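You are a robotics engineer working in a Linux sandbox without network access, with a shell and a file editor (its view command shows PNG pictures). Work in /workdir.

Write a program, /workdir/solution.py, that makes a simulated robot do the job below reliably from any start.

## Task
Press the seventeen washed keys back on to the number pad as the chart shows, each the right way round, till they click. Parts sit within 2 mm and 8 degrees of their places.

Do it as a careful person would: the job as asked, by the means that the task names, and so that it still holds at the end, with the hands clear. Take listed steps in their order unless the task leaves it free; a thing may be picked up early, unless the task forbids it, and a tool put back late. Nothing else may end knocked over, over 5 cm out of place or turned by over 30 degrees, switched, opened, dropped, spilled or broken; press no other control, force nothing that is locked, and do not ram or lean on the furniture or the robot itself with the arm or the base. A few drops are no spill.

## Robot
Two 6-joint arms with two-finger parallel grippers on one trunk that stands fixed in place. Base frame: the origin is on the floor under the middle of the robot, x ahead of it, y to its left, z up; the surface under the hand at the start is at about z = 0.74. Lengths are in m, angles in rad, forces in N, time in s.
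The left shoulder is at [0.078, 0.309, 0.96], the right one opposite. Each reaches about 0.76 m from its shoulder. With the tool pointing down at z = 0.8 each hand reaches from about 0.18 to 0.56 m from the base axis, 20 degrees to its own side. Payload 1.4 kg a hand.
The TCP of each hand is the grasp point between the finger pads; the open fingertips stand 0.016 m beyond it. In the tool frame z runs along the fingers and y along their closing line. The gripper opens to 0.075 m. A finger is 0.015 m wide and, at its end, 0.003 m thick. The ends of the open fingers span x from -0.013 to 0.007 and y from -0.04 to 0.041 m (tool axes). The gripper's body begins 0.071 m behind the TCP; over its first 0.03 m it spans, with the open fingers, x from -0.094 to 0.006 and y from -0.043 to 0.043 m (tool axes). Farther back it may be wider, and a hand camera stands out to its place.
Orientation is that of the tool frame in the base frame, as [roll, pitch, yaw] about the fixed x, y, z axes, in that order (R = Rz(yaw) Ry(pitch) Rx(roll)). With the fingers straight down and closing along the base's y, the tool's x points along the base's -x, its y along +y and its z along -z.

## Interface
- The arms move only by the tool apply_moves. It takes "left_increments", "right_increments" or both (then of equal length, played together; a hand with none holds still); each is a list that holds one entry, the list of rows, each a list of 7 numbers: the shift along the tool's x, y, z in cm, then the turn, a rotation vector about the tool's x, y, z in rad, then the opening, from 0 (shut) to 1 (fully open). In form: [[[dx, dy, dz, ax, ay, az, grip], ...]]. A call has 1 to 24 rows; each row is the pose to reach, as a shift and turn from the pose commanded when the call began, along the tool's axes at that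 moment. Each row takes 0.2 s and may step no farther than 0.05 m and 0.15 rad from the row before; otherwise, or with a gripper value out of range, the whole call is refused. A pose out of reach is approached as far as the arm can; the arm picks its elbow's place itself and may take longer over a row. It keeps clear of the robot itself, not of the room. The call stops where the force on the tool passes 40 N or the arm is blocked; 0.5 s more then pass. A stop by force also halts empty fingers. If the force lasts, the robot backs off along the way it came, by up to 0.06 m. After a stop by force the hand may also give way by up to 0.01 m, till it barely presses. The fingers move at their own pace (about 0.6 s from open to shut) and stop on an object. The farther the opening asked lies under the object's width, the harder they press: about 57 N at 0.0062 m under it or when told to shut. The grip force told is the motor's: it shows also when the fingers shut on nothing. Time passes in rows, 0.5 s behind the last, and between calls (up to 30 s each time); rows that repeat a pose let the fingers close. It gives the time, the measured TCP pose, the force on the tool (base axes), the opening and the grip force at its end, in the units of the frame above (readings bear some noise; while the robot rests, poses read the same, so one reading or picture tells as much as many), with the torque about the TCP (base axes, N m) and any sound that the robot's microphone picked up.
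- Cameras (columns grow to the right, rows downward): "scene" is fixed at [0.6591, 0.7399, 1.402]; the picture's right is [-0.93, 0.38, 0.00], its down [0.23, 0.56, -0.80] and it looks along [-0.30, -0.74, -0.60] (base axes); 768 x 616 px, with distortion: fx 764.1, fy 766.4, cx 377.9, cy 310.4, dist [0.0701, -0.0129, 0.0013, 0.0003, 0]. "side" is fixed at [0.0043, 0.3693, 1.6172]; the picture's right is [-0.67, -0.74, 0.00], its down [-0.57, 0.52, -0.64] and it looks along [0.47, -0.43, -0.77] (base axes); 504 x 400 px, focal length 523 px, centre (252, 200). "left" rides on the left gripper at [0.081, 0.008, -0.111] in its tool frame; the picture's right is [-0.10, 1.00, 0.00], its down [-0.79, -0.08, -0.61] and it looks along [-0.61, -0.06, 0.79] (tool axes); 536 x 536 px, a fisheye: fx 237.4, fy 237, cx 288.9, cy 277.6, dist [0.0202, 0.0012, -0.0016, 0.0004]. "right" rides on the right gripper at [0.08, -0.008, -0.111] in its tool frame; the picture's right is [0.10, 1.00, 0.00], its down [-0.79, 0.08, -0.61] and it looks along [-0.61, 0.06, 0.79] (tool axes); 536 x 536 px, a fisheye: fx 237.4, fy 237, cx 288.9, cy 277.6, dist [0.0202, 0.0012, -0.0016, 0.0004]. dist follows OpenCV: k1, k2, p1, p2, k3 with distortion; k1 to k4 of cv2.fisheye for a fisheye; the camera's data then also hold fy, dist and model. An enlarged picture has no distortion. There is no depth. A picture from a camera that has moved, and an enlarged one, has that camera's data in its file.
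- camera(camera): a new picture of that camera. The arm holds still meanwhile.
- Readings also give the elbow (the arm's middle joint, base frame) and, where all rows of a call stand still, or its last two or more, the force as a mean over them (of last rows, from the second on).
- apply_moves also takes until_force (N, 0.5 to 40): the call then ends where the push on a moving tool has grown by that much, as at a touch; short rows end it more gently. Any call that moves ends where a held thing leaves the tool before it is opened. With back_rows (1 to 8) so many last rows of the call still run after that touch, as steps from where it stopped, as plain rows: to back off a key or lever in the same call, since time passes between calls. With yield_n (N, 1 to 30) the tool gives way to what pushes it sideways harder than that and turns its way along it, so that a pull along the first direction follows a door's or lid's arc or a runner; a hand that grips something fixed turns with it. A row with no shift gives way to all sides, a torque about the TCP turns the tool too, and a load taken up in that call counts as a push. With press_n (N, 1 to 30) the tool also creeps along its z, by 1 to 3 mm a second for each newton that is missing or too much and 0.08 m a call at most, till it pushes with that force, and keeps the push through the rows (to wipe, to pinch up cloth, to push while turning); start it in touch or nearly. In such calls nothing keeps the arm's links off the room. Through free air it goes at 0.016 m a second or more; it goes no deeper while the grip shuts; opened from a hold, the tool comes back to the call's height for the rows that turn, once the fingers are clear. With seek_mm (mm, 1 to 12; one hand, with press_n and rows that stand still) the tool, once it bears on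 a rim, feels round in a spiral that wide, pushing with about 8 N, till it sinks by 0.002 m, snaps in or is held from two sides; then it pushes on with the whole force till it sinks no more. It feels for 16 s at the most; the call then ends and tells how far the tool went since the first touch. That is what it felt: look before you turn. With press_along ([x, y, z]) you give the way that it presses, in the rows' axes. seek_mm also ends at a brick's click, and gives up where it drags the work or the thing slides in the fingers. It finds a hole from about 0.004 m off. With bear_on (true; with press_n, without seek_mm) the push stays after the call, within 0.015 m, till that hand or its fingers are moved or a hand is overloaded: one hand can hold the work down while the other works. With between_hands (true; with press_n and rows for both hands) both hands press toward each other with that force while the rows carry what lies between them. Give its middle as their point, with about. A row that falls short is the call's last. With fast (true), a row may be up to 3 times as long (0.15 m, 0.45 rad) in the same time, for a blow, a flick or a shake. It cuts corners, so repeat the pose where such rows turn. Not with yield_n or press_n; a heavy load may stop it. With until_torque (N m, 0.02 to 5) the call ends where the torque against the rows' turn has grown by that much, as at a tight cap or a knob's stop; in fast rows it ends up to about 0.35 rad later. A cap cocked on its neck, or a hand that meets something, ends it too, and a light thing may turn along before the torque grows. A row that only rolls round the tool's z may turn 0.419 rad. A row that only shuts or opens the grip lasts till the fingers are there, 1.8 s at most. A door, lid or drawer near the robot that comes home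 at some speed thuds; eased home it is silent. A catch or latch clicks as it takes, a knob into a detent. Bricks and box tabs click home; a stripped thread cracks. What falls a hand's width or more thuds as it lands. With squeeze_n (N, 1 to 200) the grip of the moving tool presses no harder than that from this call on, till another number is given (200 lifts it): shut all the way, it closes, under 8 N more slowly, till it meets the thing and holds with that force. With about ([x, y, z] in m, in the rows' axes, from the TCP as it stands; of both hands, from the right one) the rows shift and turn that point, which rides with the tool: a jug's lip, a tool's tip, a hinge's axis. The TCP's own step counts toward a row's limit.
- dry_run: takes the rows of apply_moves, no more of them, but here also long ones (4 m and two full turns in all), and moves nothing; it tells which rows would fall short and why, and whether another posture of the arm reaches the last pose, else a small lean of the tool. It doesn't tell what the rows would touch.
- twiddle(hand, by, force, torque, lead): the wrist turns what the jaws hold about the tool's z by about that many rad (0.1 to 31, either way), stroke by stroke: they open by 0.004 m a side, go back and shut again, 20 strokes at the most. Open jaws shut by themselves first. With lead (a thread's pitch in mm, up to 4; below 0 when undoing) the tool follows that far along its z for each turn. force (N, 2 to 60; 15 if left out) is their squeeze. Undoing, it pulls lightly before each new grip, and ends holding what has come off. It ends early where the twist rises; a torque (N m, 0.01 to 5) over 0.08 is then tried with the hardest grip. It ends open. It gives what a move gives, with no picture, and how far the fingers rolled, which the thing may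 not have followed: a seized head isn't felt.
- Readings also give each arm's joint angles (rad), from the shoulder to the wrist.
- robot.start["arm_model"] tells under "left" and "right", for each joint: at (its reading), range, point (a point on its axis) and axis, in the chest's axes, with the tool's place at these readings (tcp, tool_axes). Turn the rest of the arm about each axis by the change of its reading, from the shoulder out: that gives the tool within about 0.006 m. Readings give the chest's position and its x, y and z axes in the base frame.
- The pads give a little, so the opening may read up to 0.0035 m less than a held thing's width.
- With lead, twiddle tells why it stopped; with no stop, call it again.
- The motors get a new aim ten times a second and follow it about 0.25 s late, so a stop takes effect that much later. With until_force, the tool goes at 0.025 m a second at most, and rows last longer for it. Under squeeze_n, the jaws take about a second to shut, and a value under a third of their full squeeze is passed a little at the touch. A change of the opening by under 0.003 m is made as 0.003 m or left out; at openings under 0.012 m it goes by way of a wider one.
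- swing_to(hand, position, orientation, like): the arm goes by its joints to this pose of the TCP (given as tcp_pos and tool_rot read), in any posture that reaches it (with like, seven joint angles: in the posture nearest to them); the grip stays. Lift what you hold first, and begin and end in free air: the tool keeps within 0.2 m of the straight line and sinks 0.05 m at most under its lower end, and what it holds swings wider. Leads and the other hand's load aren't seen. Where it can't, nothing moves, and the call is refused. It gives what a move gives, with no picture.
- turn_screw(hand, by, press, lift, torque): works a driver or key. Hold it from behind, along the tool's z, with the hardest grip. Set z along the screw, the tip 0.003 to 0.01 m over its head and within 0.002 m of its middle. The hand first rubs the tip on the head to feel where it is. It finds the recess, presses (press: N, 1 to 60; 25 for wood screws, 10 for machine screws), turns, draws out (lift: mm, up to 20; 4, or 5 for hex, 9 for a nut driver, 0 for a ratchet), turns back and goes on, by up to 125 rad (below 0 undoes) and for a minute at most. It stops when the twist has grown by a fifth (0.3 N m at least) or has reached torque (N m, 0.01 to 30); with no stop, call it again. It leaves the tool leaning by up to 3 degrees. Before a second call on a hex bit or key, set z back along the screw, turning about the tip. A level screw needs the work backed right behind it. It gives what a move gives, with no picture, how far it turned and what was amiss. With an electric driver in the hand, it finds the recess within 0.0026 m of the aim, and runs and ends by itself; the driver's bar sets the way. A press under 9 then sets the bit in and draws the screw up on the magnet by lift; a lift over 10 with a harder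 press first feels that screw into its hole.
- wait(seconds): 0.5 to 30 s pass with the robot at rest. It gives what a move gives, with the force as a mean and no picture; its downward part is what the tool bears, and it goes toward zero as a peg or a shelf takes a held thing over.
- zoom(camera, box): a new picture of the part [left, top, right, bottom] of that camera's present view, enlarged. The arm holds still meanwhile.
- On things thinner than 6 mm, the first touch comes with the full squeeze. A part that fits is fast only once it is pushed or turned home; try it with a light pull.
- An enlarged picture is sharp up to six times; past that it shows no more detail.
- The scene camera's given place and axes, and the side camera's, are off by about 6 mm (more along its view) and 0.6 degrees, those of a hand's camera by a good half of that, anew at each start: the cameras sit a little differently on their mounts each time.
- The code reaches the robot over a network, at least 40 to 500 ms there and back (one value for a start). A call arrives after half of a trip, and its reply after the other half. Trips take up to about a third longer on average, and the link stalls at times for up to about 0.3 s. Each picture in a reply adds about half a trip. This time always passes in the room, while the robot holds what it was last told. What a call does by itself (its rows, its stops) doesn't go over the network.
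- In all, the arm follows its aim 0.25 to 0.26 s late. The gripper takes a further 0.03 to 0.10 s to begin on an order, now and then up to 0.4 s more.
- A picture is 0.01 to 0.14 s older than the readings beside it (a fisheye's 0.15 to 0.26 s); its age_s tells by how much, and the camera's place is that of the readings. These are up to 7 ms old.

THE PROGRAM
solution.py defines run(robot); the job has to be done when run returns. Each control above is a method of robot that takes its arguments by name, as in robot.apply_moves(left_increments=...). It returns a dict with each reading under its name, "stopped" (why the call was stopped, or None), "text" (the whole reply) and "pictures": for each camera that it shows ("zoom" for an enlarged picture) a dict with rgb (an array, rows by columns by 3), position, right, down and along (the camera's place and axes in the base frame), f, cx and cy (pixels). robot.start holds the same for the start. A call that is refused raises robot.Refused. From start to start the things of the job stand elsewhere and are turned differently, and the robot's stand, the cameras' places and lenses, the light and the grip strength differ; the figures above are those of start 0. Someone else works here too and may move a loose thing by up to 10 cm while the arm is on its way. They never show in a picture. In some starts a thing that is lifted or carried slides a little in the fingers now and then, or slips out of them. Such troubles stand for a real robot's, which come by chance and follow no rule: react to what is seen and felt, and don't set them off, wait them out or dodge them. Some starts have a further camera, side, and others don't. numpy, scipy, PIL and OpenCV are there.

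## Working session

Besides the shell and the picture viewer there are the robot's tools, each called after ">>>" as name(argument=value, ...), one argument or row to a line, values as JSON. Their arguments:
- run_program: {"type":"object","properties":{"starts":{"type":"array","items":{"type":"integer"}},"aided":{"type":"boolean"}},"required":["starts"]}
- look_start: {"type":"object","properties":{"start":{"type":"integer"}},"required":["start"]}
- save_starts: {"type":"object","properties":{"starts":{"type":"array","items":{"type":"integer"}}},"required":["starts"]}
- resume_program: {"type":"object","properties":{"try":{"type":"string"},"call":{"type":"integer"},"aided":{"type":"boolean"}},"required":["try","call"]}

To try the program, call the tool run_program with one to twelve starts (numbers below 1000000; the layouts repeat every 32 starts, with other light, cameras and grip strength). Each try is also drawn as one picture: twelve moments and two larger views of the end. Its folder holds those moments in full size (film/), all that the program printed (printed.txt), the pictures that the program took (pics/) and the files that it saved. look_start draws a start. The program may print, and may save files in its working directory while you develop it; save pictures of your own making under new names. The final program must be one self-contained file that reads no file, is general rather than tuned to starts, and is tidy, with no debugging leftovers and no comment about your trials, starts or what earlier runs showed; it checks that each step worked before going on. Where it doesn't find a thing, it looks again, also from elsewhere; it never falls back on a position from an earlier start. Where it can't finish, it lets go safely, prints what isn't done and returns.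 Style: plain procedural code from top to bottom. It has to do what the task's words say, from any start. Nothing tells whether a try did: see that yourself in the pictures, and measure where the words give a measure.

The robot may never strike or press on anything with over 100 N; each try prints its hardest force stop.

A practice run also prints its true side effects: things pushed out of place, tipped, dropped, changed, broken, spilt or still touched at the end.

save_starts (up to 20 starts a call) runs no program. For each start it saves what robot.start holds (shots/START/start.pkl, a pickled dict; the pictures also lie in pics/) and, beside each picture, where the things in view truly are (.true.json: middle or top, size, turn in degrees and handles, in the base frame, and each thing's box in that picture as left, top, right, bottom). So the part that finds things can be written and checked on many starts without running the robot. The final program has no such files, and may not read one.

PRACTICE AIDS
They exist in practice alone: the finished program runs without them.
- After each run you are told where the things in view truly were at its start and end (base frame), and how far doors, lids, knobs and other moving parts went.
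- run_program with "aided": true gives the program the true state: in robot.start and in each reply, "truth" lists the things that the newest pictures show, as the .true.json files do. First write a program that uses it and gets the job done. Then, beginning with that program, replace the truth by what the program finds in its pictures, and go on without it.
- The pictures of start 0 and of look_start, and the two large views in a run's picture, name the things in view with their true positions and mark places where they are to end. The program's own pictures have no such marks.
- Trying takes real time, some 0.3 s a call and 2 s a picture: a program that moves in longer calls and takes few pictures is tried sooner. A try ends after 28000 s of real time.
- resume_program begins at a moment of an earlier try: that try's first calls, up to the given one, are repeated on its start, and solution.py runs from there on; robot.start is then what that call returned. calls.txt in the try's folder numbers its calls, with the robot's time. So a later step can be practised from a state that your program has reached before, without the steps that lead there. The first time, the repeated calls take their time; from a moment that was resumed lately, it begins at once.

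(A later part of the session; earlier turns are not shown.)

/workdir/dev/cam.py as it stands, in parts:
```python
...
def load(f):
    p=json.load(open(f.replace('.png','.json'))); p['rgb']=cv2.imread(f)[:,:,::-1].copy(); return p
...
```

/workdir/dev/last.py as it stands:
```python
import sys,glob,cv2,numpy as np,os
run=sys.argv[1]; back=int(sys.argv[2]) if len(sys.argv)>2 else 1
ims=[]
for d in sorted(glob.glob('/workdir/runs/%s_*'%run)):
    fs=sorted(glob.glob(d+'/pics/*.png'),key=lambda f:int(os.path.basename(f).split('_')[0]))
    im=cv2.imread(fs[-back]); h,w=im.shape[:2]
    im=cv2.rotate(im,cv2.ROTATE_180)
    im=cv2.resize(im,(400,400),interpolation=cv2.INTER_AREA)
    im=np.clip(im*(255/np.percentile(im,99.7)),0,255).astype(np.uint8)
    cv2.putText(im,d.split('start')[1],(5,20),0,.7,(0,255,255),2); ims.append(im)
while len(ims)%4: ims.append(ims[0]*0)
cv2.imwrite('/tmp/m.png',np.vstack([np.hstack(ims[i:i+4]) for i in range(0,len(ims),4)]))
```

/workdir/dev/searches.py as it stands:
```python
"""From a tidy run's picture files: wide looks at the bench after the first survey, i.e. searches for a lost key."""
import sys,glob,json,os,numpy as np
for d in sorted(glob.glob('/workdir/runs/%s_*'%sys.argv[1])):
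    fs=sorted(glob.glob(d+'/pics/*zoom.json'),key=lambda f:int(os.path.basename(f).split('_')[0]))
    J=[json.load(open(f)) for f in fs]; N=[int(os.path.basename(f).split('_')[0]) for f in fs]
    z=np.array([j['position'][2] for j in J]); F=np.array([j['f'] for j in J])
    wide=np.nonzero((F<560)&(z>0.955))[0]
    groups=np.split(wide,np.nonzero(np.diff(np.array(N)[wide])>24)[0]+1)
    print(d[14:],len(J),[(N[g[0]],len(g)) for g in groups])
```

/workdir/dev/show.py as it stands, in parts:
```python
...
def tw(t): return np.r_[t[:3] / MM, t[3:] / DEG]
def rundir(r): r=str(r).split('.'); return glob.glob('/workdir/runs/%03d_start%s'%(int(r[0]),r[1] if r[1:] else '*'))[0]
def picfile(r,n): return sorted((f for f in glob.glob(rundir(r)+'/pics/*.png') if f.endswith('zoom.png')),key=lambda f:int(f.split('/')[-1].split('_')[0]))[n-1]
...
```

>>> run_program(
  starts=[188,189,190,191,192,193,194,195,196,197,198,199],
)

```text
start 188: the program ran to its end; ended at 1716 s after 946 calls; force stops 0; side effects: none; picture: runs/033_start188/film.png
truly, at the start (base frame, m): blue key middle [0.383, -0.124, 0.747], turned -125.0 degrees; grey key middle [0.392, 0.265, 0.747], turned -39.0 degrees; grey key middle [0.345, 0.195, 0.747], turned -117.0 degrees; grey key middle [0.49, 0.287, 0.747], turned -53.0 degrees; white key middle [0.508, -0.045, 0.747], turned -72.0 degrees; white key middle [0.538, 0.195, 0.747], turned -103.0 degrees; white key middle [0.555, -0.22, 0.747], turned -45.0 degrees; grey key middle [0.549, 0.354, 0.747], turned -111.0 degrees; white key middle [0.657, -0.163, 0.747], turned -96.0 degrees; white key middle [0.445, 0.351, 0.747], turned -136.0 degrees; white key middle [0.547, 0.24, 0.747], turned -44.0 degrees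; white key middle [0.444, -0.275, 0.747], turned -102.0 degrees; white key middle [0.557, -0.069, 0.747], turned 48.0 degrees; white key middle [0.498, -0.137, 0.747], turned -55.0 degrees; orange key middle [0.371, -0.262, 0.747], turned -30.0 degrees; white key middle [0.41, -0.052, 0.747], turned -4.0 degrees
truly, at the end (base frame, m): blue key middle [0.532, 0.099, 0.772], turned -90.0 degrees; grey key middle [0.532, 0.08, 0.772], turned -90.0 degrees; grey key middle [0.532, 0.061, 0.772], turned -90.0 degrees; grey key middle [0.532, 0.042, 0.772], turned -90.0 degrees; white key middle [0.513, 0.099, 0.772], turned -90.0 degrees; white key middle [0.513, 0.08, 0.772], turned -90.0 degrees; white key middle [0.513, 0.061, 0.772], turned -90.0 degrees; grey key middle [0.503, 0.042, 0.772], turned -90.0 degrees; white key middle [0.494, 0.099, 0.772], turned -90.0 degrees; white key middle [0.494, 0.08, 0.772], turned -90.0 degrees; white key middle [0.494, 0.061, 0.772], turned -90.0 degrees; white key middle [0.475, 0.099, 0.772], turned -90.0 degrees; white key middle [0.475, 0.08, 0.772], turned -96.0 degrees; white key middle [0.475, 0.061, 0.772], turned -90.0 degrees; orange key middle [0.465, 0.042, 0.772], turned -90.0 degrees; white key middle [0.456, 0.089, 0.772], turned -90.0 degrees
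A move was cut short: stopped in row 5 (right hand): the held thing left the tool; the commanded pose is now the measured one
The 2 key is not where it was expected; looking for it.
A move was cut short: stopped in row 4 (right hand): the held thing left the tool; the commanded pose is now the measured one
The 2 key is not where it was expected; looking for it.
All seventeen keys are home.

start 189: the program ran to its end; ended at 1995 s after 1109 calls; force stops 0; side effects: none; picture: runs/033_start189/film.png
truly, at the start (base frame, m): blue key middle [0.552, -0.189, 0.747], turned -70.0 degrees; grey key middle [0.549, 0.258, 0.747], turned -84.0 degrees; grey key middle [0.407, 0.14, 0.747], turned -68.0 degrees; grey key middle [0.509, 0.255, 0.747], turned -68.0 degrees; white key middle [0.369, -0.102, 0.747], turned -56.0 degrees; white key middle [0.523, 0.13, 0.747], turned -78.0 degrees; white key middle [0.652, -0.202, 0.747], turned -99.0 degrees; grey key middle [0.548, 0.331, 0.747], turned -81.0 degrees; white key middle [0.731, -0.173, 0.747], turned 72.0 degrees; white key middle [0.564, 0.367, 0.747], turned -90.0 degrees; white key middle [0.606, 0.221, 0.747], turned -42.0 degrees; white key middle [0.487, -0.245, 0.747], turned -82.0 degrees; white key middle [0.482, -0.132, 0.747], turned -48.0 degrees; white key middle [0.594, -0.07, 0.747], turned -56.0 degrees; orange key middle [0.536, -0.277, 0.747], turned -113.0 degrees; white key middle [0.439, -0.099, 0.747], turned 74.0 degrees
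truly, at the end (base frame, m): blue key middle [0.582, 0.049, 0.772], turned -90.0 degrees; grey key middle [0.582, 0.03, 0.772], turned -90.0 degrees; grey key middle [0.582, 0.01, 0.772], turned -90.0 degrees; grey key middle [0.582, -0.009, 0.772], turned -90.0 degrees; white key middle [0.563, 0.049, 0.772], turned -90.0 degrees; white key middle [0.563, 0.03, 0.772], turned -90.0 degrees; white key middle [0.563, 0.01, 0.772], turned -90.0 degrees; grey key middle [0.553, -0.009, 0.772], turned -90.0 degrees; white key middle [0.544, 0.049, 0.772], turned -90.0 degrees; white key middle [0.544, 0.03, 0.772], turned -90.0 degrees; white key middle [0.544, 0.01, 0.772], turned -90.0 degrees; white key middle [0.525, 0.049, 0.772], turned -91.0 degrees; white key middle [0.525, 0.03, 0.772], turned -90.0 degrees; white key middle [0.525, 0.01, 0.772], turned -90.0 degrees; orange key middle [0.515, -0.009, 0.772], turned -90.0 degrees; white key middle [0.505, 0.039, 0.772], turned -90.0 degrees
The Num key is not where it was expected; looking for it.
A move was cut short: stopped in row 9 (left hand): the arm was blocked; the commanded pose is now the measured one
A move was cut short: stopped in row 9 (right hand): the arm was blocked; the commanded pose is now the measured one
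A move was cut short: stopped in row 9 (right hand): the arm was blocked; the commanded pose is now the measured one
The 1 key is not where it was expected; looking for it.
All seventeen keys are home.

start 190: the program ran to its end; ended at 1794 s after 928 calls; force stops 0; side effects: none; picture: runs/033_start190/film.png
truly, at the start (base frame, m): blue key middle [0.538, -0.285, 0.747], turned -99.0 degrees; grey key middle [0.618, 0.009, 0.747], turned -61.0 degrees; grey key middle [0.492, 0.126, 0.747], turned -54.0 degrees; grey key middle [0.624, 0.102, 0.747], turned -44.0 degrees; white key middle [0.455, -0.34, 0.747], turned -64.0 degrees; white key middle [0.568, -0.013, 0.747], turned -114.0 degrees; white key middle [0.622, -0.381, 0.747], turned -74.0 degrees; grey key middle [0.379, 0.099, 0.747], turned -103.0 degrees; white key middle [0.587, -0.245, 0.747], turned -92.0 degrees; white key middle [0.316, 0.042, 0.747], turned -139.0 degrees; white key middle [0.527, 0.054, 0.747], turned -75.0 degrees; white key middle [0.426, -0.44, 0.747], turned -48.0 degrees; white key middle [0.548, -0.363, 0.747], turned 177.0 degrees; white key middle [0.467, -0.254, 0.747], turned -50.0 degrees; orange key middle [0.492, -0.492, 0.747], turned -61.0 degrees; white key middle [0.372, -0.292, 0.747], turned 23.0 degrees
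truly, at the end (base frame, m): blue key middle [0.532, -0.101, 0.772], turned -90.0 degrees; grey key middle [0.532, -0.12, 0.772], turned -89.0 degrees; grey key middle [0.532, -0.139, 0.772], turned -90.0 degrees; grey key middle [0.532, -0.158, 0.772], turned -90.0 degrees; white key middle [0.513, -0.101, 0.772], turned -90.0 degrees; white key middle [0.513, -0.12, 0.772], turned -90.0 degrees; white key middle [0.513, -0.139, 0.772], turned -90.0 degrees; grey key middle [0.504, -0.158, 0.772], turned -90.0 degrees; white key middle [0.494, -0.101, 0.772], turned -90.0 degrees; white key middle [0.494, -0.12, 0.772], turned -90.0 degrees; white key middle [0.494, -0.139, 0.772], turned -90.0 degrees; white key middle [0.475, -0.101, 0.772], turned -90.0 degrees; white key middle [0.475, -0.12, 0.772], turned -90.0 degrees; white key middle [0.475, -0.139, 0.772], turned -90.0 degrees; orange key middle [0.466, -0.158, 0.772], turned -90.0 degrees; white key middle [0.456, -0.111, 0.772], turned -90.0 degrees
The 1 key is not where it was expected; looking for it.
All seventeen keys are home.

start 191: the program ran to its end; ended at 1639 s after 817 calls; force stops 0; side effects: none; picture: runs/033_start191/film.png
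truly, at the start (base frame, m): blue key middle [0.51, -0.318, 0.747], turned -81.0 degrees; grey key middle [0.504, 0.151, 0.747], turned -93.0 degrees; grey key middle [0.421, 0.168, 0.747], turned -67.0 degrees; grey key middle [0.457, 0.122, 0.747], turned -97.0 degrees; white key middle [0.447, -0.161, 0.747], turned -85.0 degrees; white key middle [0.538, 0.057, 0.747], turned -96.0 degrees; white key middle [0.511, -0.376, 0.747], turned -97.0 degrees; grey key middle [0.377, 0.212, 0.747], turned -121.0 degrees; white key middle [0.558, -0.33, 0.747], turned -119.0 degrees; white key middle [0.363, 0.154, 0.747], turned -114.0 degrees; white key middle [0.374, -0.003, 0.747], turned -78.0 degrees; white key middle [0.442, -0.353, 0.747], turned -57.0 degrees; white key middle [0.541, -0.21, 0.747], turned -79.0 degrees; white key middle [0.379, -0.146, 0.747], turned -62.0 degrees; orange key middle [0.493, -0.423, 0.747], turned -56.0 degrees; white key middle [0.397, -0.191, 0.747], turned 23.0 degrees
truly, at the end (base frame, m): blue key middle [0.532, -0.051, 0.772], turned -90.0 degrees; grey key middle [0.532, -0.07, 0.772], turned -90.0 degrees; grey key middle [0.532, -0.089, 0.772], turned -91.0 degrees; grey key middle [0.532, -0.108, 0.772], turned -91.0 degrees; white key middle [0.513, -0.051, 0.772], turned -90.0 degrees; white key middle [0.513, -0.07, 0.772], turned -90.0 degrees; white key middle [0.513, -0.089, 0.772], turned -90.0 degrees; grey key middle [0.503, -0.108, 0.772], turned -90.0 degrees; white key middle [0.494, -0.051, 0.772], turned -90.0 degrees; white key middle [0.494, -0.07, 0.772], turned -90.0 degrees; white key middle [0.494, -0.089, 0.772], turned -90.0 degrees; white key middle [0.475, -0.051, 0.772], turned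 -90.0 degrees; white key middle [0.475, -0.07, 0.772], turned -90.0 degrees; white key middle [0.475, -0.089, 0.772], turned -90.0 degrees; orange key middle [0.465, -0.108, 0.772], turned -90.0 degrees; white key middle [0.455, -0.061, 0.772], turned -90.0 degrees
All seventeen keys are home.

start 192: the program ran to its end; ended at 2090 s after 903 calls; force stops 0; side effects: none; picture: runs/033_start192/film.png
truly, at the start (base frame, m): blue key middle [0.481, -0.258, 0.747], turned -112.0 degrees; grey key middle [0.385, 0.198, 0.747], turned -81.0 degrees; grey key middle [0.489, 0.206, 0.747], turned -91.0 degrees; grey key middle [0.545, 0.21, 0.747], turned -62.0 degrees; white key middle [0.314, -0.128, 0.747], turned -107.0 degrees; white key middle [0.602, 0.057, 0.747], turned -128.0 degrees; white key middle [0.609, -0.242, 0.747], turned -104.0 degrees; grey key middle [0.382, 0.242, 0.747], turned -94.0 degrees; white key middle [0.662, -0.21, 0.747], turned -150.0 degrees; white key middle [0.549, 0.263, 0.747], turned -65.0 degrees; white key middle [0.46, 0.084, 0.747], turned -74.0 degrees; white key middle [0.479, -0.393, 0.747], turned -82.0 degrees; white key middle [0.456, -0.176, 0.747], turned -98.0 degrees; white key middle [0.386, -0.05, 0.747], turned -38.0 degrees; orange key middle [0.386, -0.236, 0.747], turned -95.0 degrees; white key middle [0.377, -0.285, 0.747], turned -14.0 degrees
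truly, at the end (base frame, m): blue key middle [0.532, -0.001, 0.772], turned -90.0 degrees; grey key middle [0.532, -0.02, 0.772], turned -90.0 degrees; grey key middle [0.532, -0.039, 0.772], turned -90.0 degrees; grey key middle [0.532, -0.058, 0.772], turned -90.0 degrees; white key middle [0.513, -0.001, 0.772], turned -92.0 degrees; white key middle [0.512, -0.02, 0.772], turned -90.0 degrees; white key middle [0.512, -0.039, 0.772], turned -90.0 degrees; grey key middle [0.503, -0.058, 0.772], turned -90.0 degrees; white key middle [0.493, -0.001, 0.772], turned -90.0 degrees; white key middle [0.493, -0.02, 0.772], turned -90.0 degrees; white key middle [0.493, -0.039, 0.772], turned -90.0 degrees; white key middle [0.474, -0.001, 0.772], turned -90.0 degrees; white key middle [0.474, -0.02, 0.772], turned -90.0 degrees; white key middle [0.474, -0.039, 0.772], turned -90.0 degrees; orange key middle [0.465, -0.058, 0.772], turned -90.0 degrees; white key middle [0.455, -0.011, 0.772], turned -90.0 degrees
A move was cut short: stopped in row 17 (left hand): the held thing left the tool; the commanded pose is now the measured one
A move was cut short: stopped in row 5 (left hand): the held thing left the tool; the commanded pose is now the measured one
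The 4 key is not where it was expected; looking for it.
The 4 key is not where it was expected; looking for it.
All seventeen keys are home.

start 193: the program ran to its end; ended at 2938 s after 1318 calls; force stops 0; side effects: np nine is still touched; picture: runs/033_start193/film.png
truly, at the start (base frame, m): blue key middle [0.376, -0.145, 0.747], turned -73.0 degrees; grey key middle [0.507, 0.238, 0.747], turned -84.0 degrees; grey key middle [0.337, 0.234, 0.747], turned -78.0 degrees; grey key middle [0.618, 0.206, 0.747], turned -50.0 degrees; white key middle [0.509, -0.189, 0.747], turned -77.0 degrees; white key middle [0.555, 0.192, 0.747], turned -139.0 degrees; white key middle [0.655, -0.253, 0.747], turned -97.0 degrees; grey key middle [0.491, 0.321, 0.747], turned -64.0 degrees; white key middle [0.61, -0.212, 0.747], turned -119.0 degrees; white key middle [0.369, 0.326, 0.747], turned -122.0 degrees; white key middle [0.396, 0.12, 0.747], turned -76.0 degrees; white key middle [0.475, -0.286, 0.747], turned -60.0 degrees; white key middle [0.574, -0.121, 0.747], turned -62.0 degrees; white key middle [0.433, -0.169, 0.747], turned -54.0 degrees; orange key middle [0.367, -0.201, 0.747], turned -108.0 degrees; white key middle [0.401, -0.1, 0.747], turned -7.0 degrees
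truly, at the end (base frame, m): blue key middle [0.532, 0.049, 0.772], turned -90.0 degrees; grey key middle [0.532, 0.03, 0.772], turned -90.0 degrees; grey key middle [0.532, 0.011, 0.772], turned -90.0 degrees; grey key middle [0.532, -0.009, 0.772], turned -90.0 degrees; white key middle [0.513, 0.049, 0.772], turned -90.0 degrees; white key middle [0.513, 0.03, 0.772], turned -90.0 degrees; white key middle [0.074, -0.098, 0.147], turned -159.0 degrees; grey key middle [0.504, -0.009, 0.772], turned -90.0 degrees; white key middle [0.494, 0.049, 0.772], turned -90.0 degrees; white key middle [0.494, 0.029, 0.772], turned -90.0 degrees; white key middle [0.494, 0.01, 0.772], turned -90.0 degrees; white key middle [0.475, 0.048, 0.772], turned -90.0 degrees; white key middle [0.475, 0.029, 0.772], turned -90.0 degrees; white key middle [0.475, 0.01, 0.772], turned -90.0 degrees; orange key middle [0.466, -0.009, 0.772], turned -90.0 degrees; white key middle [0.456, 0.039, 0.772], turned -90.0 degrees
A move was cut short: stopped in row 9 (left hand): the arm was blocked; the commanded pose is now the measured one
The 9 key is not where it was expected; looking for it.
A move was cut short: stopped in row 10 (left hand): the held thing left the tool; the commanded pose is now the measured one
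The 9 key is not where it was expected; looking for it.
The 9 key is not where it was expected; looking for it.
The 9 key is not where it was expected; looking for it.
Not done: these keys are not home: 9

start 194: the program ran to its end; ended at 1777 s after 812 calls; force stops 0; side effects: none; picture: runs/033_start194/film.png
truly, at the start (base frame, m): blue key middle [0.364, -0.131, 0.747], turned -113.0 degrees; grey key middle [0.362, 0.091, 0.747], turned -86.0 degrees; grey key middle [0.361, 0.177, 0.747], turned -105.0 degrees; grey key middle [0.506, 0.176, 0.747], turned -78.0 degrees; white key middle [0.382, -0.065, 0.747], turned -55.0 degrees; white key middle [0.548, 0.104, 0.747], turned -81.0 degrees; white key middle [0.524, -0.389, 0.747], turned -42.0 degrees; grey key middle [0.425, 0.168, 0.747], turned -79.0 degrees; white key middle [0.564, -0.258, 0.747], turned -123.0 degrees; white key middle [0.303, 0.146, 0.747], turned -127.0 degrees; white key middle [0.492, 0.136, 0.747], turned -54.0 degrees; white key middle [0.392, -0.327, 0.747], turned -95.0 degrees; white key middle [0.446, -0.165, 0.747], turned -104.0 degrees; white key middle [0.555, -0.187, 0.747], turned -32.0 degrees; orange key middle [0.497, -0.349, 0.747], turned -89.0 degrees; white key middle [0.39, -0.176, 0.747], turned 25.0 degrees
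truly, at the end (base frame, m): blue key middle [0.532, -0.002, 0.772], turned -90.0 degrees; grey key middle [0.532, -0.021, 0.772], turned -90.0 degrees; grey key middle [0.532, -0.04, 0.772], turned -90.0 degrees; grey key middle [0.532, -0.059, 0.772], turned -89.0 degrees; white key middle [0.513, -0.002, 0.772], turned -90.0 degrees; white key middle [0.513, -0.021, 0.772], turned -90.0 degrees; white key middle [0.513, -0.04, 0.772], turned -90.0 degrees; grey key middle [0.504, -0.059, 0.772], turned -89.0 degrees; white key middle [0.494, -0.002, 0.772], turned -90.0 degrees; white key middle [0.494, -0.021, 0.772], turned -90.0 degrees; white key middle [0.494, -0.04, 0.772], turned -90.0 degrees; white key middle [0.475, -0.002, 0.772], turned -90.0 degrees; white key middle [0.475, -0.021, 0.772], turned -90.0 degrees; white key middle [0.475, -0.04, 0.772], turned -90.0 degrees; orange key middle [0.466, -0.059, 0.772], turned -90.0 degrees; white key middle [0.456, -0.012, 0.772], turned -90.0 degrees
All seventeen keys are home.

start 195: the program ran to its end; ended at 1684 s after 913 calls; force stops 0; side effects: none; picture: runs/033_start195/film.png
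truly, at the start (base frame, m): blue key middle [0.541, -0.197, 0.747], turned -75.0 degrees; grey key middle [0.427, 0.027, 0.747], turned -53.0 degrees; grey key middle [0.43, 0.085, 0.747], turned -90.0 degrees; grey key middle [0.531, 0.136, 0.747], turned -54.0 degrees; white key middle [0.387, -0.159, 0.747], turned -80.0 degrees; white key middle [0.53, 0.029, 0.747], turned -127.0 degrees; white key middle [0.569, -0.4, 0.747], turned -66.0 degrees; grey key middle [0.599, 0.24, 0.747], turned -98.0 degrees; white key middle [0.603, -0.197, 0.747], turned -140.0 degrees; white key middle [0.499, 0.239, 0.747], turned -97.0 degrees; white key middle [0.592, 0.043, 0.747], turned -53.0 degrees; white key middle [0.599, -0.443, 0.747], turned -89.0 degrees; white key middle [0.586, -0.266, 0.747], turned -99.0 degrees; white key middle [0.462, -0.217, 0.747], turned -55.0 degrees; orange key middle [0.44, -0.296, 0.747], turned -89.0 degrees; white key middle [0.544, -0.345, 0.747], turned 18.0 degrees
truly, at the end (base frame, m): blue key middle [0.582, -0.052, 0.772], turned -90.0 degrees; grey key middle [0.582, -0.071, 0.772], turned -90.0 degrees; grey key middle [0.582, -0.09, 0.772], turned -90.0 degrees; grey key middle [0.582, -0.109, 0.772], turned -90.0 degrees; white key middle [0.563, -0.052, 0.772], turned -90.0 degrees; white key middle [0.563, -0.071, 0.772], turned -90.0 degrees; white key middle [0.563, -0.09, 0.772], turned -90.0 degrees; grey key middle [0.554, -0.109, 0.772], turned -90.0 degrees; white key middle [0.544, -0.052, 0.772], turned -90.0 degrees; white key middle [0.544, -0.071, 0.772], turned -90.0 degrees; white key middle [0.544, -0.09, 0.772], turned -90.0 degrees; white key middle [0.525, -0.052, 0.772], turned -90.0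 degrees; white key middle [0.525, -0.071, 0.772], turned -90.0 degrees; white key middle [0.525, -0.09, 0.772], turned -90.0 degrees; orange key middle [0.516, -0.109, 0.772], turned -90.0 degrees; white key middle [0.506, -0.062, 0.772], turned -90.0 degrees
All seventeen keys are home.

start 196: the program ran to its end; ended at 3052 s after 1615 calls; force stops 0; side effects: none; picture: runs/033_start196/film.png
truly, at the start (base frame, m): blue key middle [0.319, -0.257, 0.747], turned -78.0 degrees; grey key middle [0.502, 0.132, 0.747], turned -49.0 degrees; grey key middle [0.426, 0.128, 0.747], turned -78.0 degrees; grey key middle [0.509, -0.012, 0.747], turned -29.0 degrees; white key middle [0.482, -0.33, 0.747], turned -118.0 degrees; white key middle [0.509, 0.071, 0.747], turned -94.0 degrees; white key middle [0.609, -0.388, 0.747], turned -98.0 degrees; grey key middle [0.597, 0.217, 0.747], turned -108.0 degrees; white key middle [0.645, -0.333, 0.747], turned 19.0 degrees; white key middle [0.304, 0.176, 0.747], turned -99.0 degrees; white key middle [0.462, 0.073, 0.747], turned -34.0 degrees; white key middle [0.424, -0.385, 0.747], turned -73.0 degrees; white key middle [0.56, -0.271, 0.747], turned -79.0 degrees; white key middle [0.385, -0.281, 0.747], turned -67.0 degrees; orange key middle [0.493, -0.431, 0.747], turned -113.0 degrees; white key middle [0.46, -0.236, 0.747], turned -7.0 degrees
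truly, at the end (base frame, m): blue key middle [0.532, -0.102, 0.772], turned -90.0 degrees; grey key middle [0.532, -0.121, 0.772], turned -89.0 degrees; grey key middle [0.532, -0.14, 0.772], turned -89.0 degrees; grey key middle [0.532, -0.159, 0.772], turned -90.0 degrees; white key middle [0.513, -0.102, 0.772], turned -90.0 degrees; white key middle [0.513, -0.121, 0.772], turned -90.0 degrees; white key middle [0.513, -0.14, 0.772], turned -90.0 degrees; grey key middle [0.504, -0.159, 0.772], turned -90.0 degrees; white key middle [0.494, -0.102, 0.772], turned -90.0 degrees; white key middle [0.494, -0.121, 0.772], turned -90.0 degrees; white key middle [0.494, -0.14, 0.772], turned -90.0 degrees; white key middle [0.475, -0.102, 0.772], turned -90.0 degrees; white key middle [0.475, -0.121, 0.772], turned -90.0 degrees; white key middle [0.475, -0.14, 0.772], turned -90.0 degrees; orange key middle [0.466, -0.159, 0.772], turned -90.0 degrees; white key middle [0.456, -0.112, 0.772], turned -90.0 degrees
The Del key is not where it was expected; looking for it.
A move was cut short: stopped in row 8 (right hand): the held thing left the tool; the commanded pose is now the measured one
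The Del key is not where it was expected; looking for it.
The Del key is not where it was expected; looking for it.
The Del key is not where it was expected; looking for it.
The Del key is not where it was expected; looking for it.
The Del key is not where it was expected; looking for it.
The Del key is not where it was expected; looking for it.
All seventeen keys are home.

start 197: the program ran to its end; ended at 1421 s after 802 calls; force stops 0; side effects: none; picture: runs/033_start197/film.png
truly, at the start (base frame, m): blue key middle [0.504, -0.231, 0.747], turned -129.0 degrees; grey key middle [0.551, 0.112, 0.747], turned -64.0 degrees; grey key middle [0.449, 0.086, 0.747], turned -46.0 degrees; grey key middle [0.494, 0.124, 0.747], turned -82.0 degrees; white key middle [0.452, -0.181, 0.747], turned -82.0 degrees; white key middle [0.625, 0.053, 0.747], turned -81.0 degrees; white key middle [0.549, -0.447, 0.747], turned -94.0 degrees; grey key middle [0.561, 0.16, 0.747], turned -104.0 degrees; white key middle [0.572, -0.242, 0.747], turned -138.0 degrees; white key middle [0.5, 0.184, 0.747], turned -102.0 degrees; white key middle [0.431, 0.037, 0.747], turned -70.0 degrees; white key middle [0.592, -0.408, 0.747], turned -81.0 degrees; white key middle [0.487, -0.285, 0.747], turned -41.0 degrees; white key middle [0.63, -0.21, 0.747], turned -33.0 degrees; orange key middle [0.434, -0.358, 0.747], turned -49.0 degrees; white key middle [0.538, -0.338, 0.747], turned 10.0 degrees
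truly, at the end (base frame, m): blue key middle [0.582, -0.102, 0.772], turned -90.0 degrees; grey key middle [0.582, -0.121, 0.772], turned -90.0 degrees; grey key middle [0.582, -0.14, 0.772], turned -90.0 degrees; grey key middle [0.582, -0.159, 0.772], turned -90.0 degrees; white key middle [0.563, -0.102, 0.772], turned -90.0 degrees; white key middle [0.563, -0.121, 0.772], turned -90.0 degrees; white key middle [0.563, -0.14, 0.772], turned -90.0 degrees; grey key middle [0.553, -0.159, 0.772], turned -90.0 degrees; white key middle [0.544, -0.102, 0.772], turned -90.0 degrees; white key middle [0.544, -0.121, 0.772], turned -90.0 degrees; white key middle [0.544, -0.14, 0.772], turned -90.0 degrees; white key middle [0.525, -0.102, 0.772], turned -90.0 degrees; white key middle [0.525, -0.121, 0.772], turned -90.0 degrees; white key middle [0.525, -0.14, 0.772], turned -90.0 degrees; orange key middle [0.515, -0.159, 0.772], turned -90.0 degrees; white key middle [0.506, -0.112, 0.772], turned -90.0 degrees
All seventeen keys are home.

start 198: the program ran to its end; ended at 1602 s after 835 calls; force stops 0; side effects: none; picture: runs/033_start198/film.png
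truly, at the start (base frame, m): blue key middle [0.31, -0.129, 0.747], turned -133.0 degrees; grey key middle [0.6, 0.145, 0.747], turned -76.0 degrees; grey key middle [0.31, 0.185, 0.747], turned -50.0 degrees; grey key middle [0.566, 0.203, 0.747], turned -30.0 degrees; white key middle [0.437, -0.146, 0.747], turned -85.0 degrees; white key middle [0.431, 0.176, 0.747], turned -102.0 degrees; white key middle [0.51, -0.227, 0.747], turned -79.0 degrees; grey key middle [0.368, 0.148, 0.747], turned -125.0 degrees; white key middle [0.461, -0.252, 0.747], turned 168.0 degrees; white key middle [0.508, 0.179, 0.747], turned -95.0 degrees; white key middle [0.388, 0.101, 0.747], turned -32.0 degrees; white key middle [0.404, -0.303, 0.747], turned -88.0 degrees; white key middle [0.531, -0.129, 0.747], turned -52.0 degrees; white key middle [0.383, -0.178, 0.747], turned -64.0 degrees; orange key middle [0.385, -0.36, 0.747], turned -97.0 degrees; white key middle [0.606, -0.154, 0.747], turned -14.0 degrees
truly, at the end (base frame, m): blue key middle [0.532, -0.001, 0.772], turned -90.0 degrees; grey key middle [0.532, -0.02, 0.772], turned -89.0 degrees; grey key middle [0.532, -0.039, 0.772], turned -90.0 degrees; grey key middle [0.532, -0.058, 0.772], turned -89.0 degrees; white key middle [0.513, -0.001, 0.772], turned -90.0 degrees; white key middle [0.513, -0.02, 0.772], turned -90.0 degrees; white key middle [0.513, -0.039, 0.772], turned -90.0 degrees; grey key middle [0.503, -0.058, 0.772], turned -90.0 degrees; white key middle [0.494, -0.001, 0.772], turned -90.0 degrees; white key middle [0.493, -0.02, 0.772], turned -90.0 degrees; white key middle [0.493, -0.039, 0.772], turned -90.0 degrees; white key middle [0.474, -0.001, 0.772], turned -90.0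 degrees; white key middle [0.474, -0.02, 0.772], turned -90.0 degrees; white key middle [0.474, -0.039, 0.772], turned -90.0 degrees; orange key middle [0.465, -0.058, 0.772], turned -90.0 degrees; white key middle [0.455, -0.011, 0.772], turned -90.0 degrees
All seventeen keys are home.

start 199: the program ran to its end; ended at 1800 s after 869 calls; force stops 0; side effects: none; picture: runs/033_start199/film.png
truly, at the start (base frame, m): blue key middle [0.506, -0.262, 0.747], turned -117.0 degrees; grey key middle [0.395, 0.212, 0.747], turned -42.0 degrees; grey key middle [0.326, 0.175, 0.747], turned -60.0 degrees; grey key middle [0.474, 0.083, 0.747], turned -53.0 degrees; white key middle [0.491, -0.147, 0.747], turned -88.0 degrees; white key middle [0.541, 0.141, 0.747], turned -101.0 degrees; white key middle [0.561, -0.332, 0.747], turned -59.0 degrees; grey key middle [0.544, 0.259, 0.747], turned -62.0 degrees; white key middle [0.443, -0.255, 0.747], turned -88.0 degrees; white key middle [0.374, 0.294, 0.747], turned -88.0 degrees; white key middle [0.547, 0.072, 0.747], turned -93.0 degrees; white key middle [0.413, -0.312, 0.747], turned -64.0 degrees; white key middle [0.614, -0.125, 0.747], turned 21.0 degrees; white key middle [0.375, -0.191, 0.747], turned -51.0 degrees; orange key middle [0.445, -0.381, 0.747], turned -88.0 degrees; white key middle [0.555, -0.166, 0.747], turned -32.0 degrees
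truly, at the end (base frame, m): blue key middle [0.532, -0.002, 0.772], turned -90.0 degrees; grey key middle [0.532, -0.021, 0.772], turned -90.0 degrees; grey key middle [0.532, -0.04, 0.772], turned -90.0 degrees; grey key middle [0.532, -0.059, 0.772], turned -89.0 degrees; white key middle [0.513, -0.002, 0.772], turned -90.0 degrees; white key middle [0.513, -0.021, 0.772], turned -90.0 degrees; white key middle [0.513, -0.04, 0.772], turned -90.0 degrees; grey key middle [0.503, -0.059, 0.772], turned -90.0 degrees; white key middle [0.494, -0.002, 0.772], turned -90.0 degrees; white key middle [0.494, -0.021, 0.772], turned -90.0 degrees; white key middle [0.494, -0.04, 0.772], turned -90.0 degrees; white key middle [0.475, -0.002, 0.772], turned -90.0 degrees; white key middle [0.475, -0.021, 0.772], turned -90.0 degrees; white key middle [0.475, -0.04, 0.772], turned -90.0 degrees; orange key middle [0.465, -0.059, 0.772], turned -90.0 degrees; white key middle [0.456, -0.012, 0.772], turned -90.0 degrees
A move was cut short: stopped in row 4 (left hand): the held thing left the tool; the commanded pose is now the measured one
The 6 key is not where it was expected; looking for it.
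All seventeen keys are home.
```

```bash
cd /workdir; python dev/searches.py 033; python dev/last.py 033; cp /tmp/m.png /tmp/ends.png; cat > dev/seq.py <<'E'
"""dev/seq.py RUN START FIRST LAST [COLS SIZE]: montage of a try's zoom pictures, upright."""
import sys,glob,cv2,numpy as np,os,json
run,start,a,b=sys.argv[1:5]; cols=int(sys.argv[5]) if len(sys.argv)>5 else 6; S=int(sys.argv[6]) if len(sys.argv)>6 else 260
d='/workdir/runs/%03d_start%s'%(int(run),start); ims=[]
for f in sorted(glob.glob(d+'/pics/*zoom.png'),key=lambda f:int(os.path.basename(f).split('_')[0])):
    n=int(os.path.basename(f).split('_')[0])
    if int(a)<=n<=int(b):
        j=json.load(open(f[:-3]+'json'))
        im=cv2.resize(cv2.rotate(cv2.imread(f),cv2.ROTATE_180),(S,S),interpolation=cv2.INTER_AREA)
        cv2.putText(im,'%d (%.2f %.2f %.2f)'%(n,*j['position']),(3,14),0,.45,(0,255,255),1); ims.append(im)
while len(ims)%cols: ims.append(ims[0]*0)
cv2.imwrite('/tmp/m.png',np.vstack([np.hstack(ims[i:i+cols]) for i in range(0,len(ims),cols)]))
E
```

```text
033_start188 261 [(4, 21), (678, 2)]
033_start189 270 [(5, 16), (818, 1)]
033_start190 252 [(4, 24), (672, 1)]
033_start191 245 [(4, 23)]
033_start192 262 [(4, 26), (535, 2)]
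033_start193 443 [(4, 23), (491, 133)]
033_start194 258 [(4, 40)]
033_start195 244 [(4, 21)]
033_start196 520 [(4, 42), (1126, 1), (1158, 1), (1183, 109)]
033_start197 227 [(4, 8)]
033_start198 250 [(5, 25)]
033_start199 258 [(4, 22), (602, 1)]
```

View /tmp/ends.png

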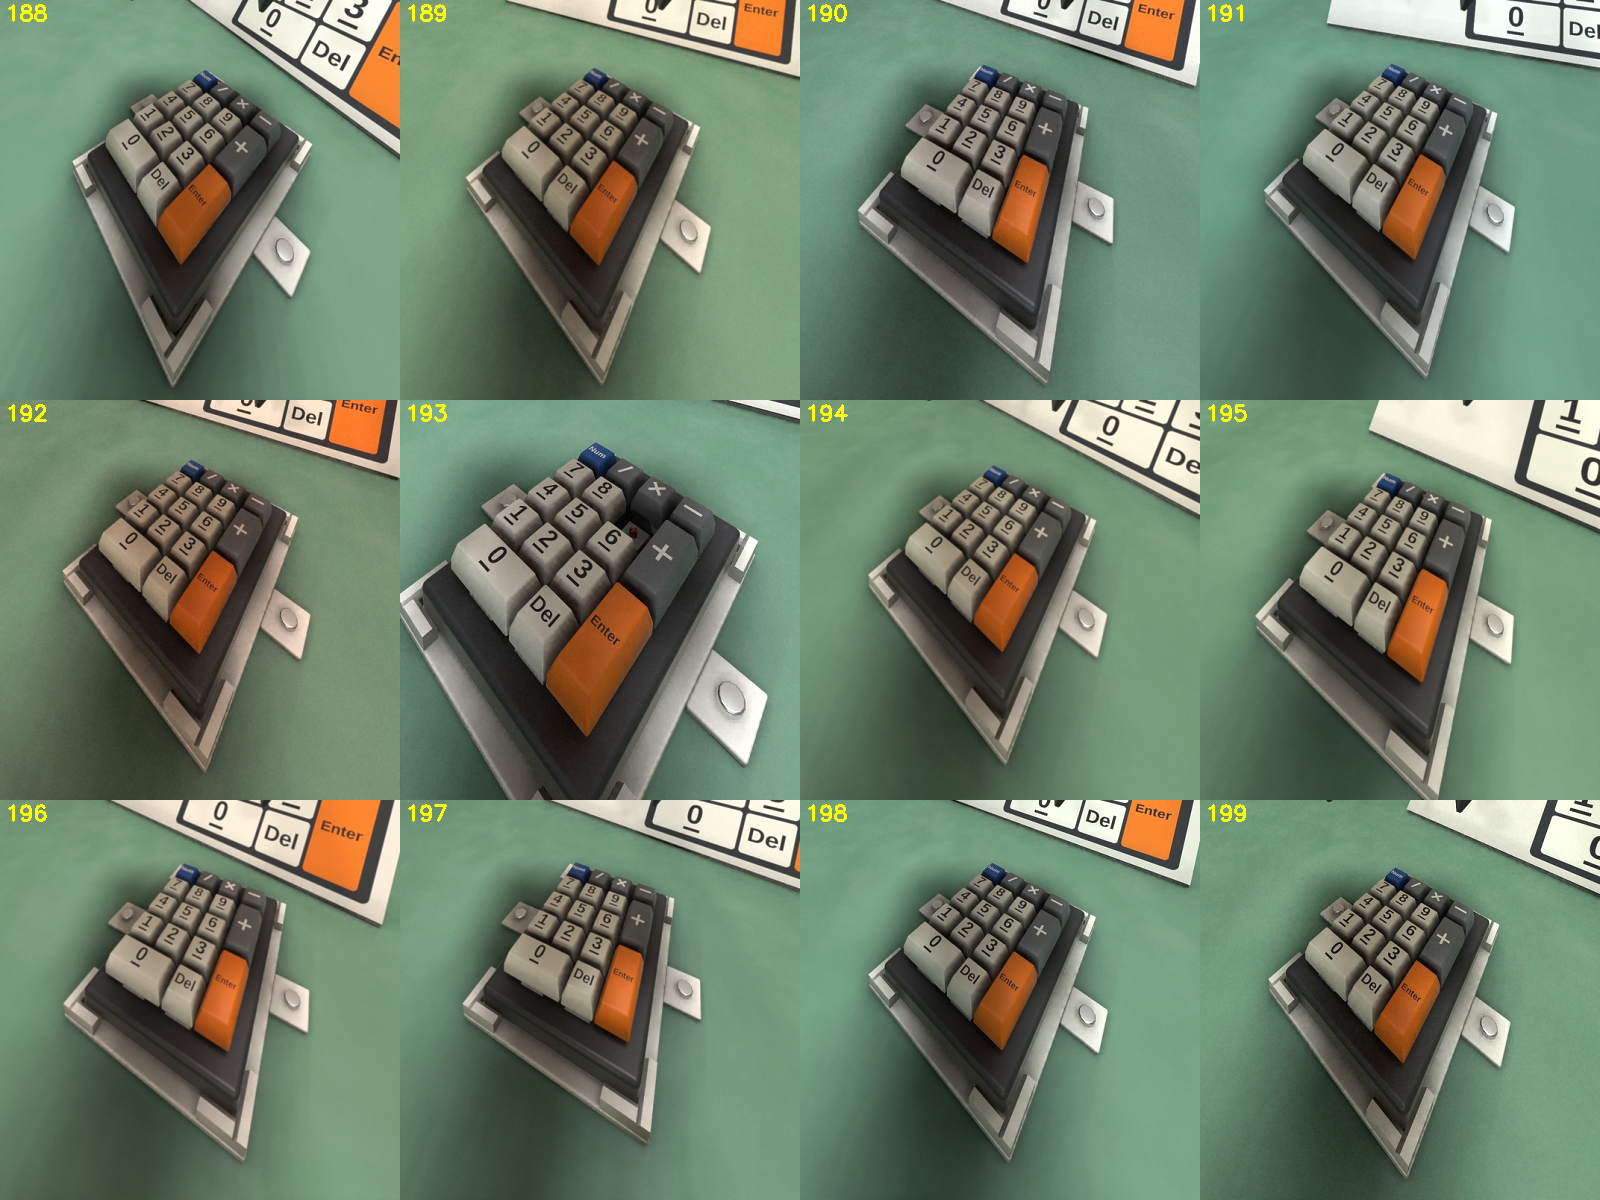

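```bash
cd /workdir && python dev/seq.py 33 193 435 520 7 225
```

```text
(no output)
```

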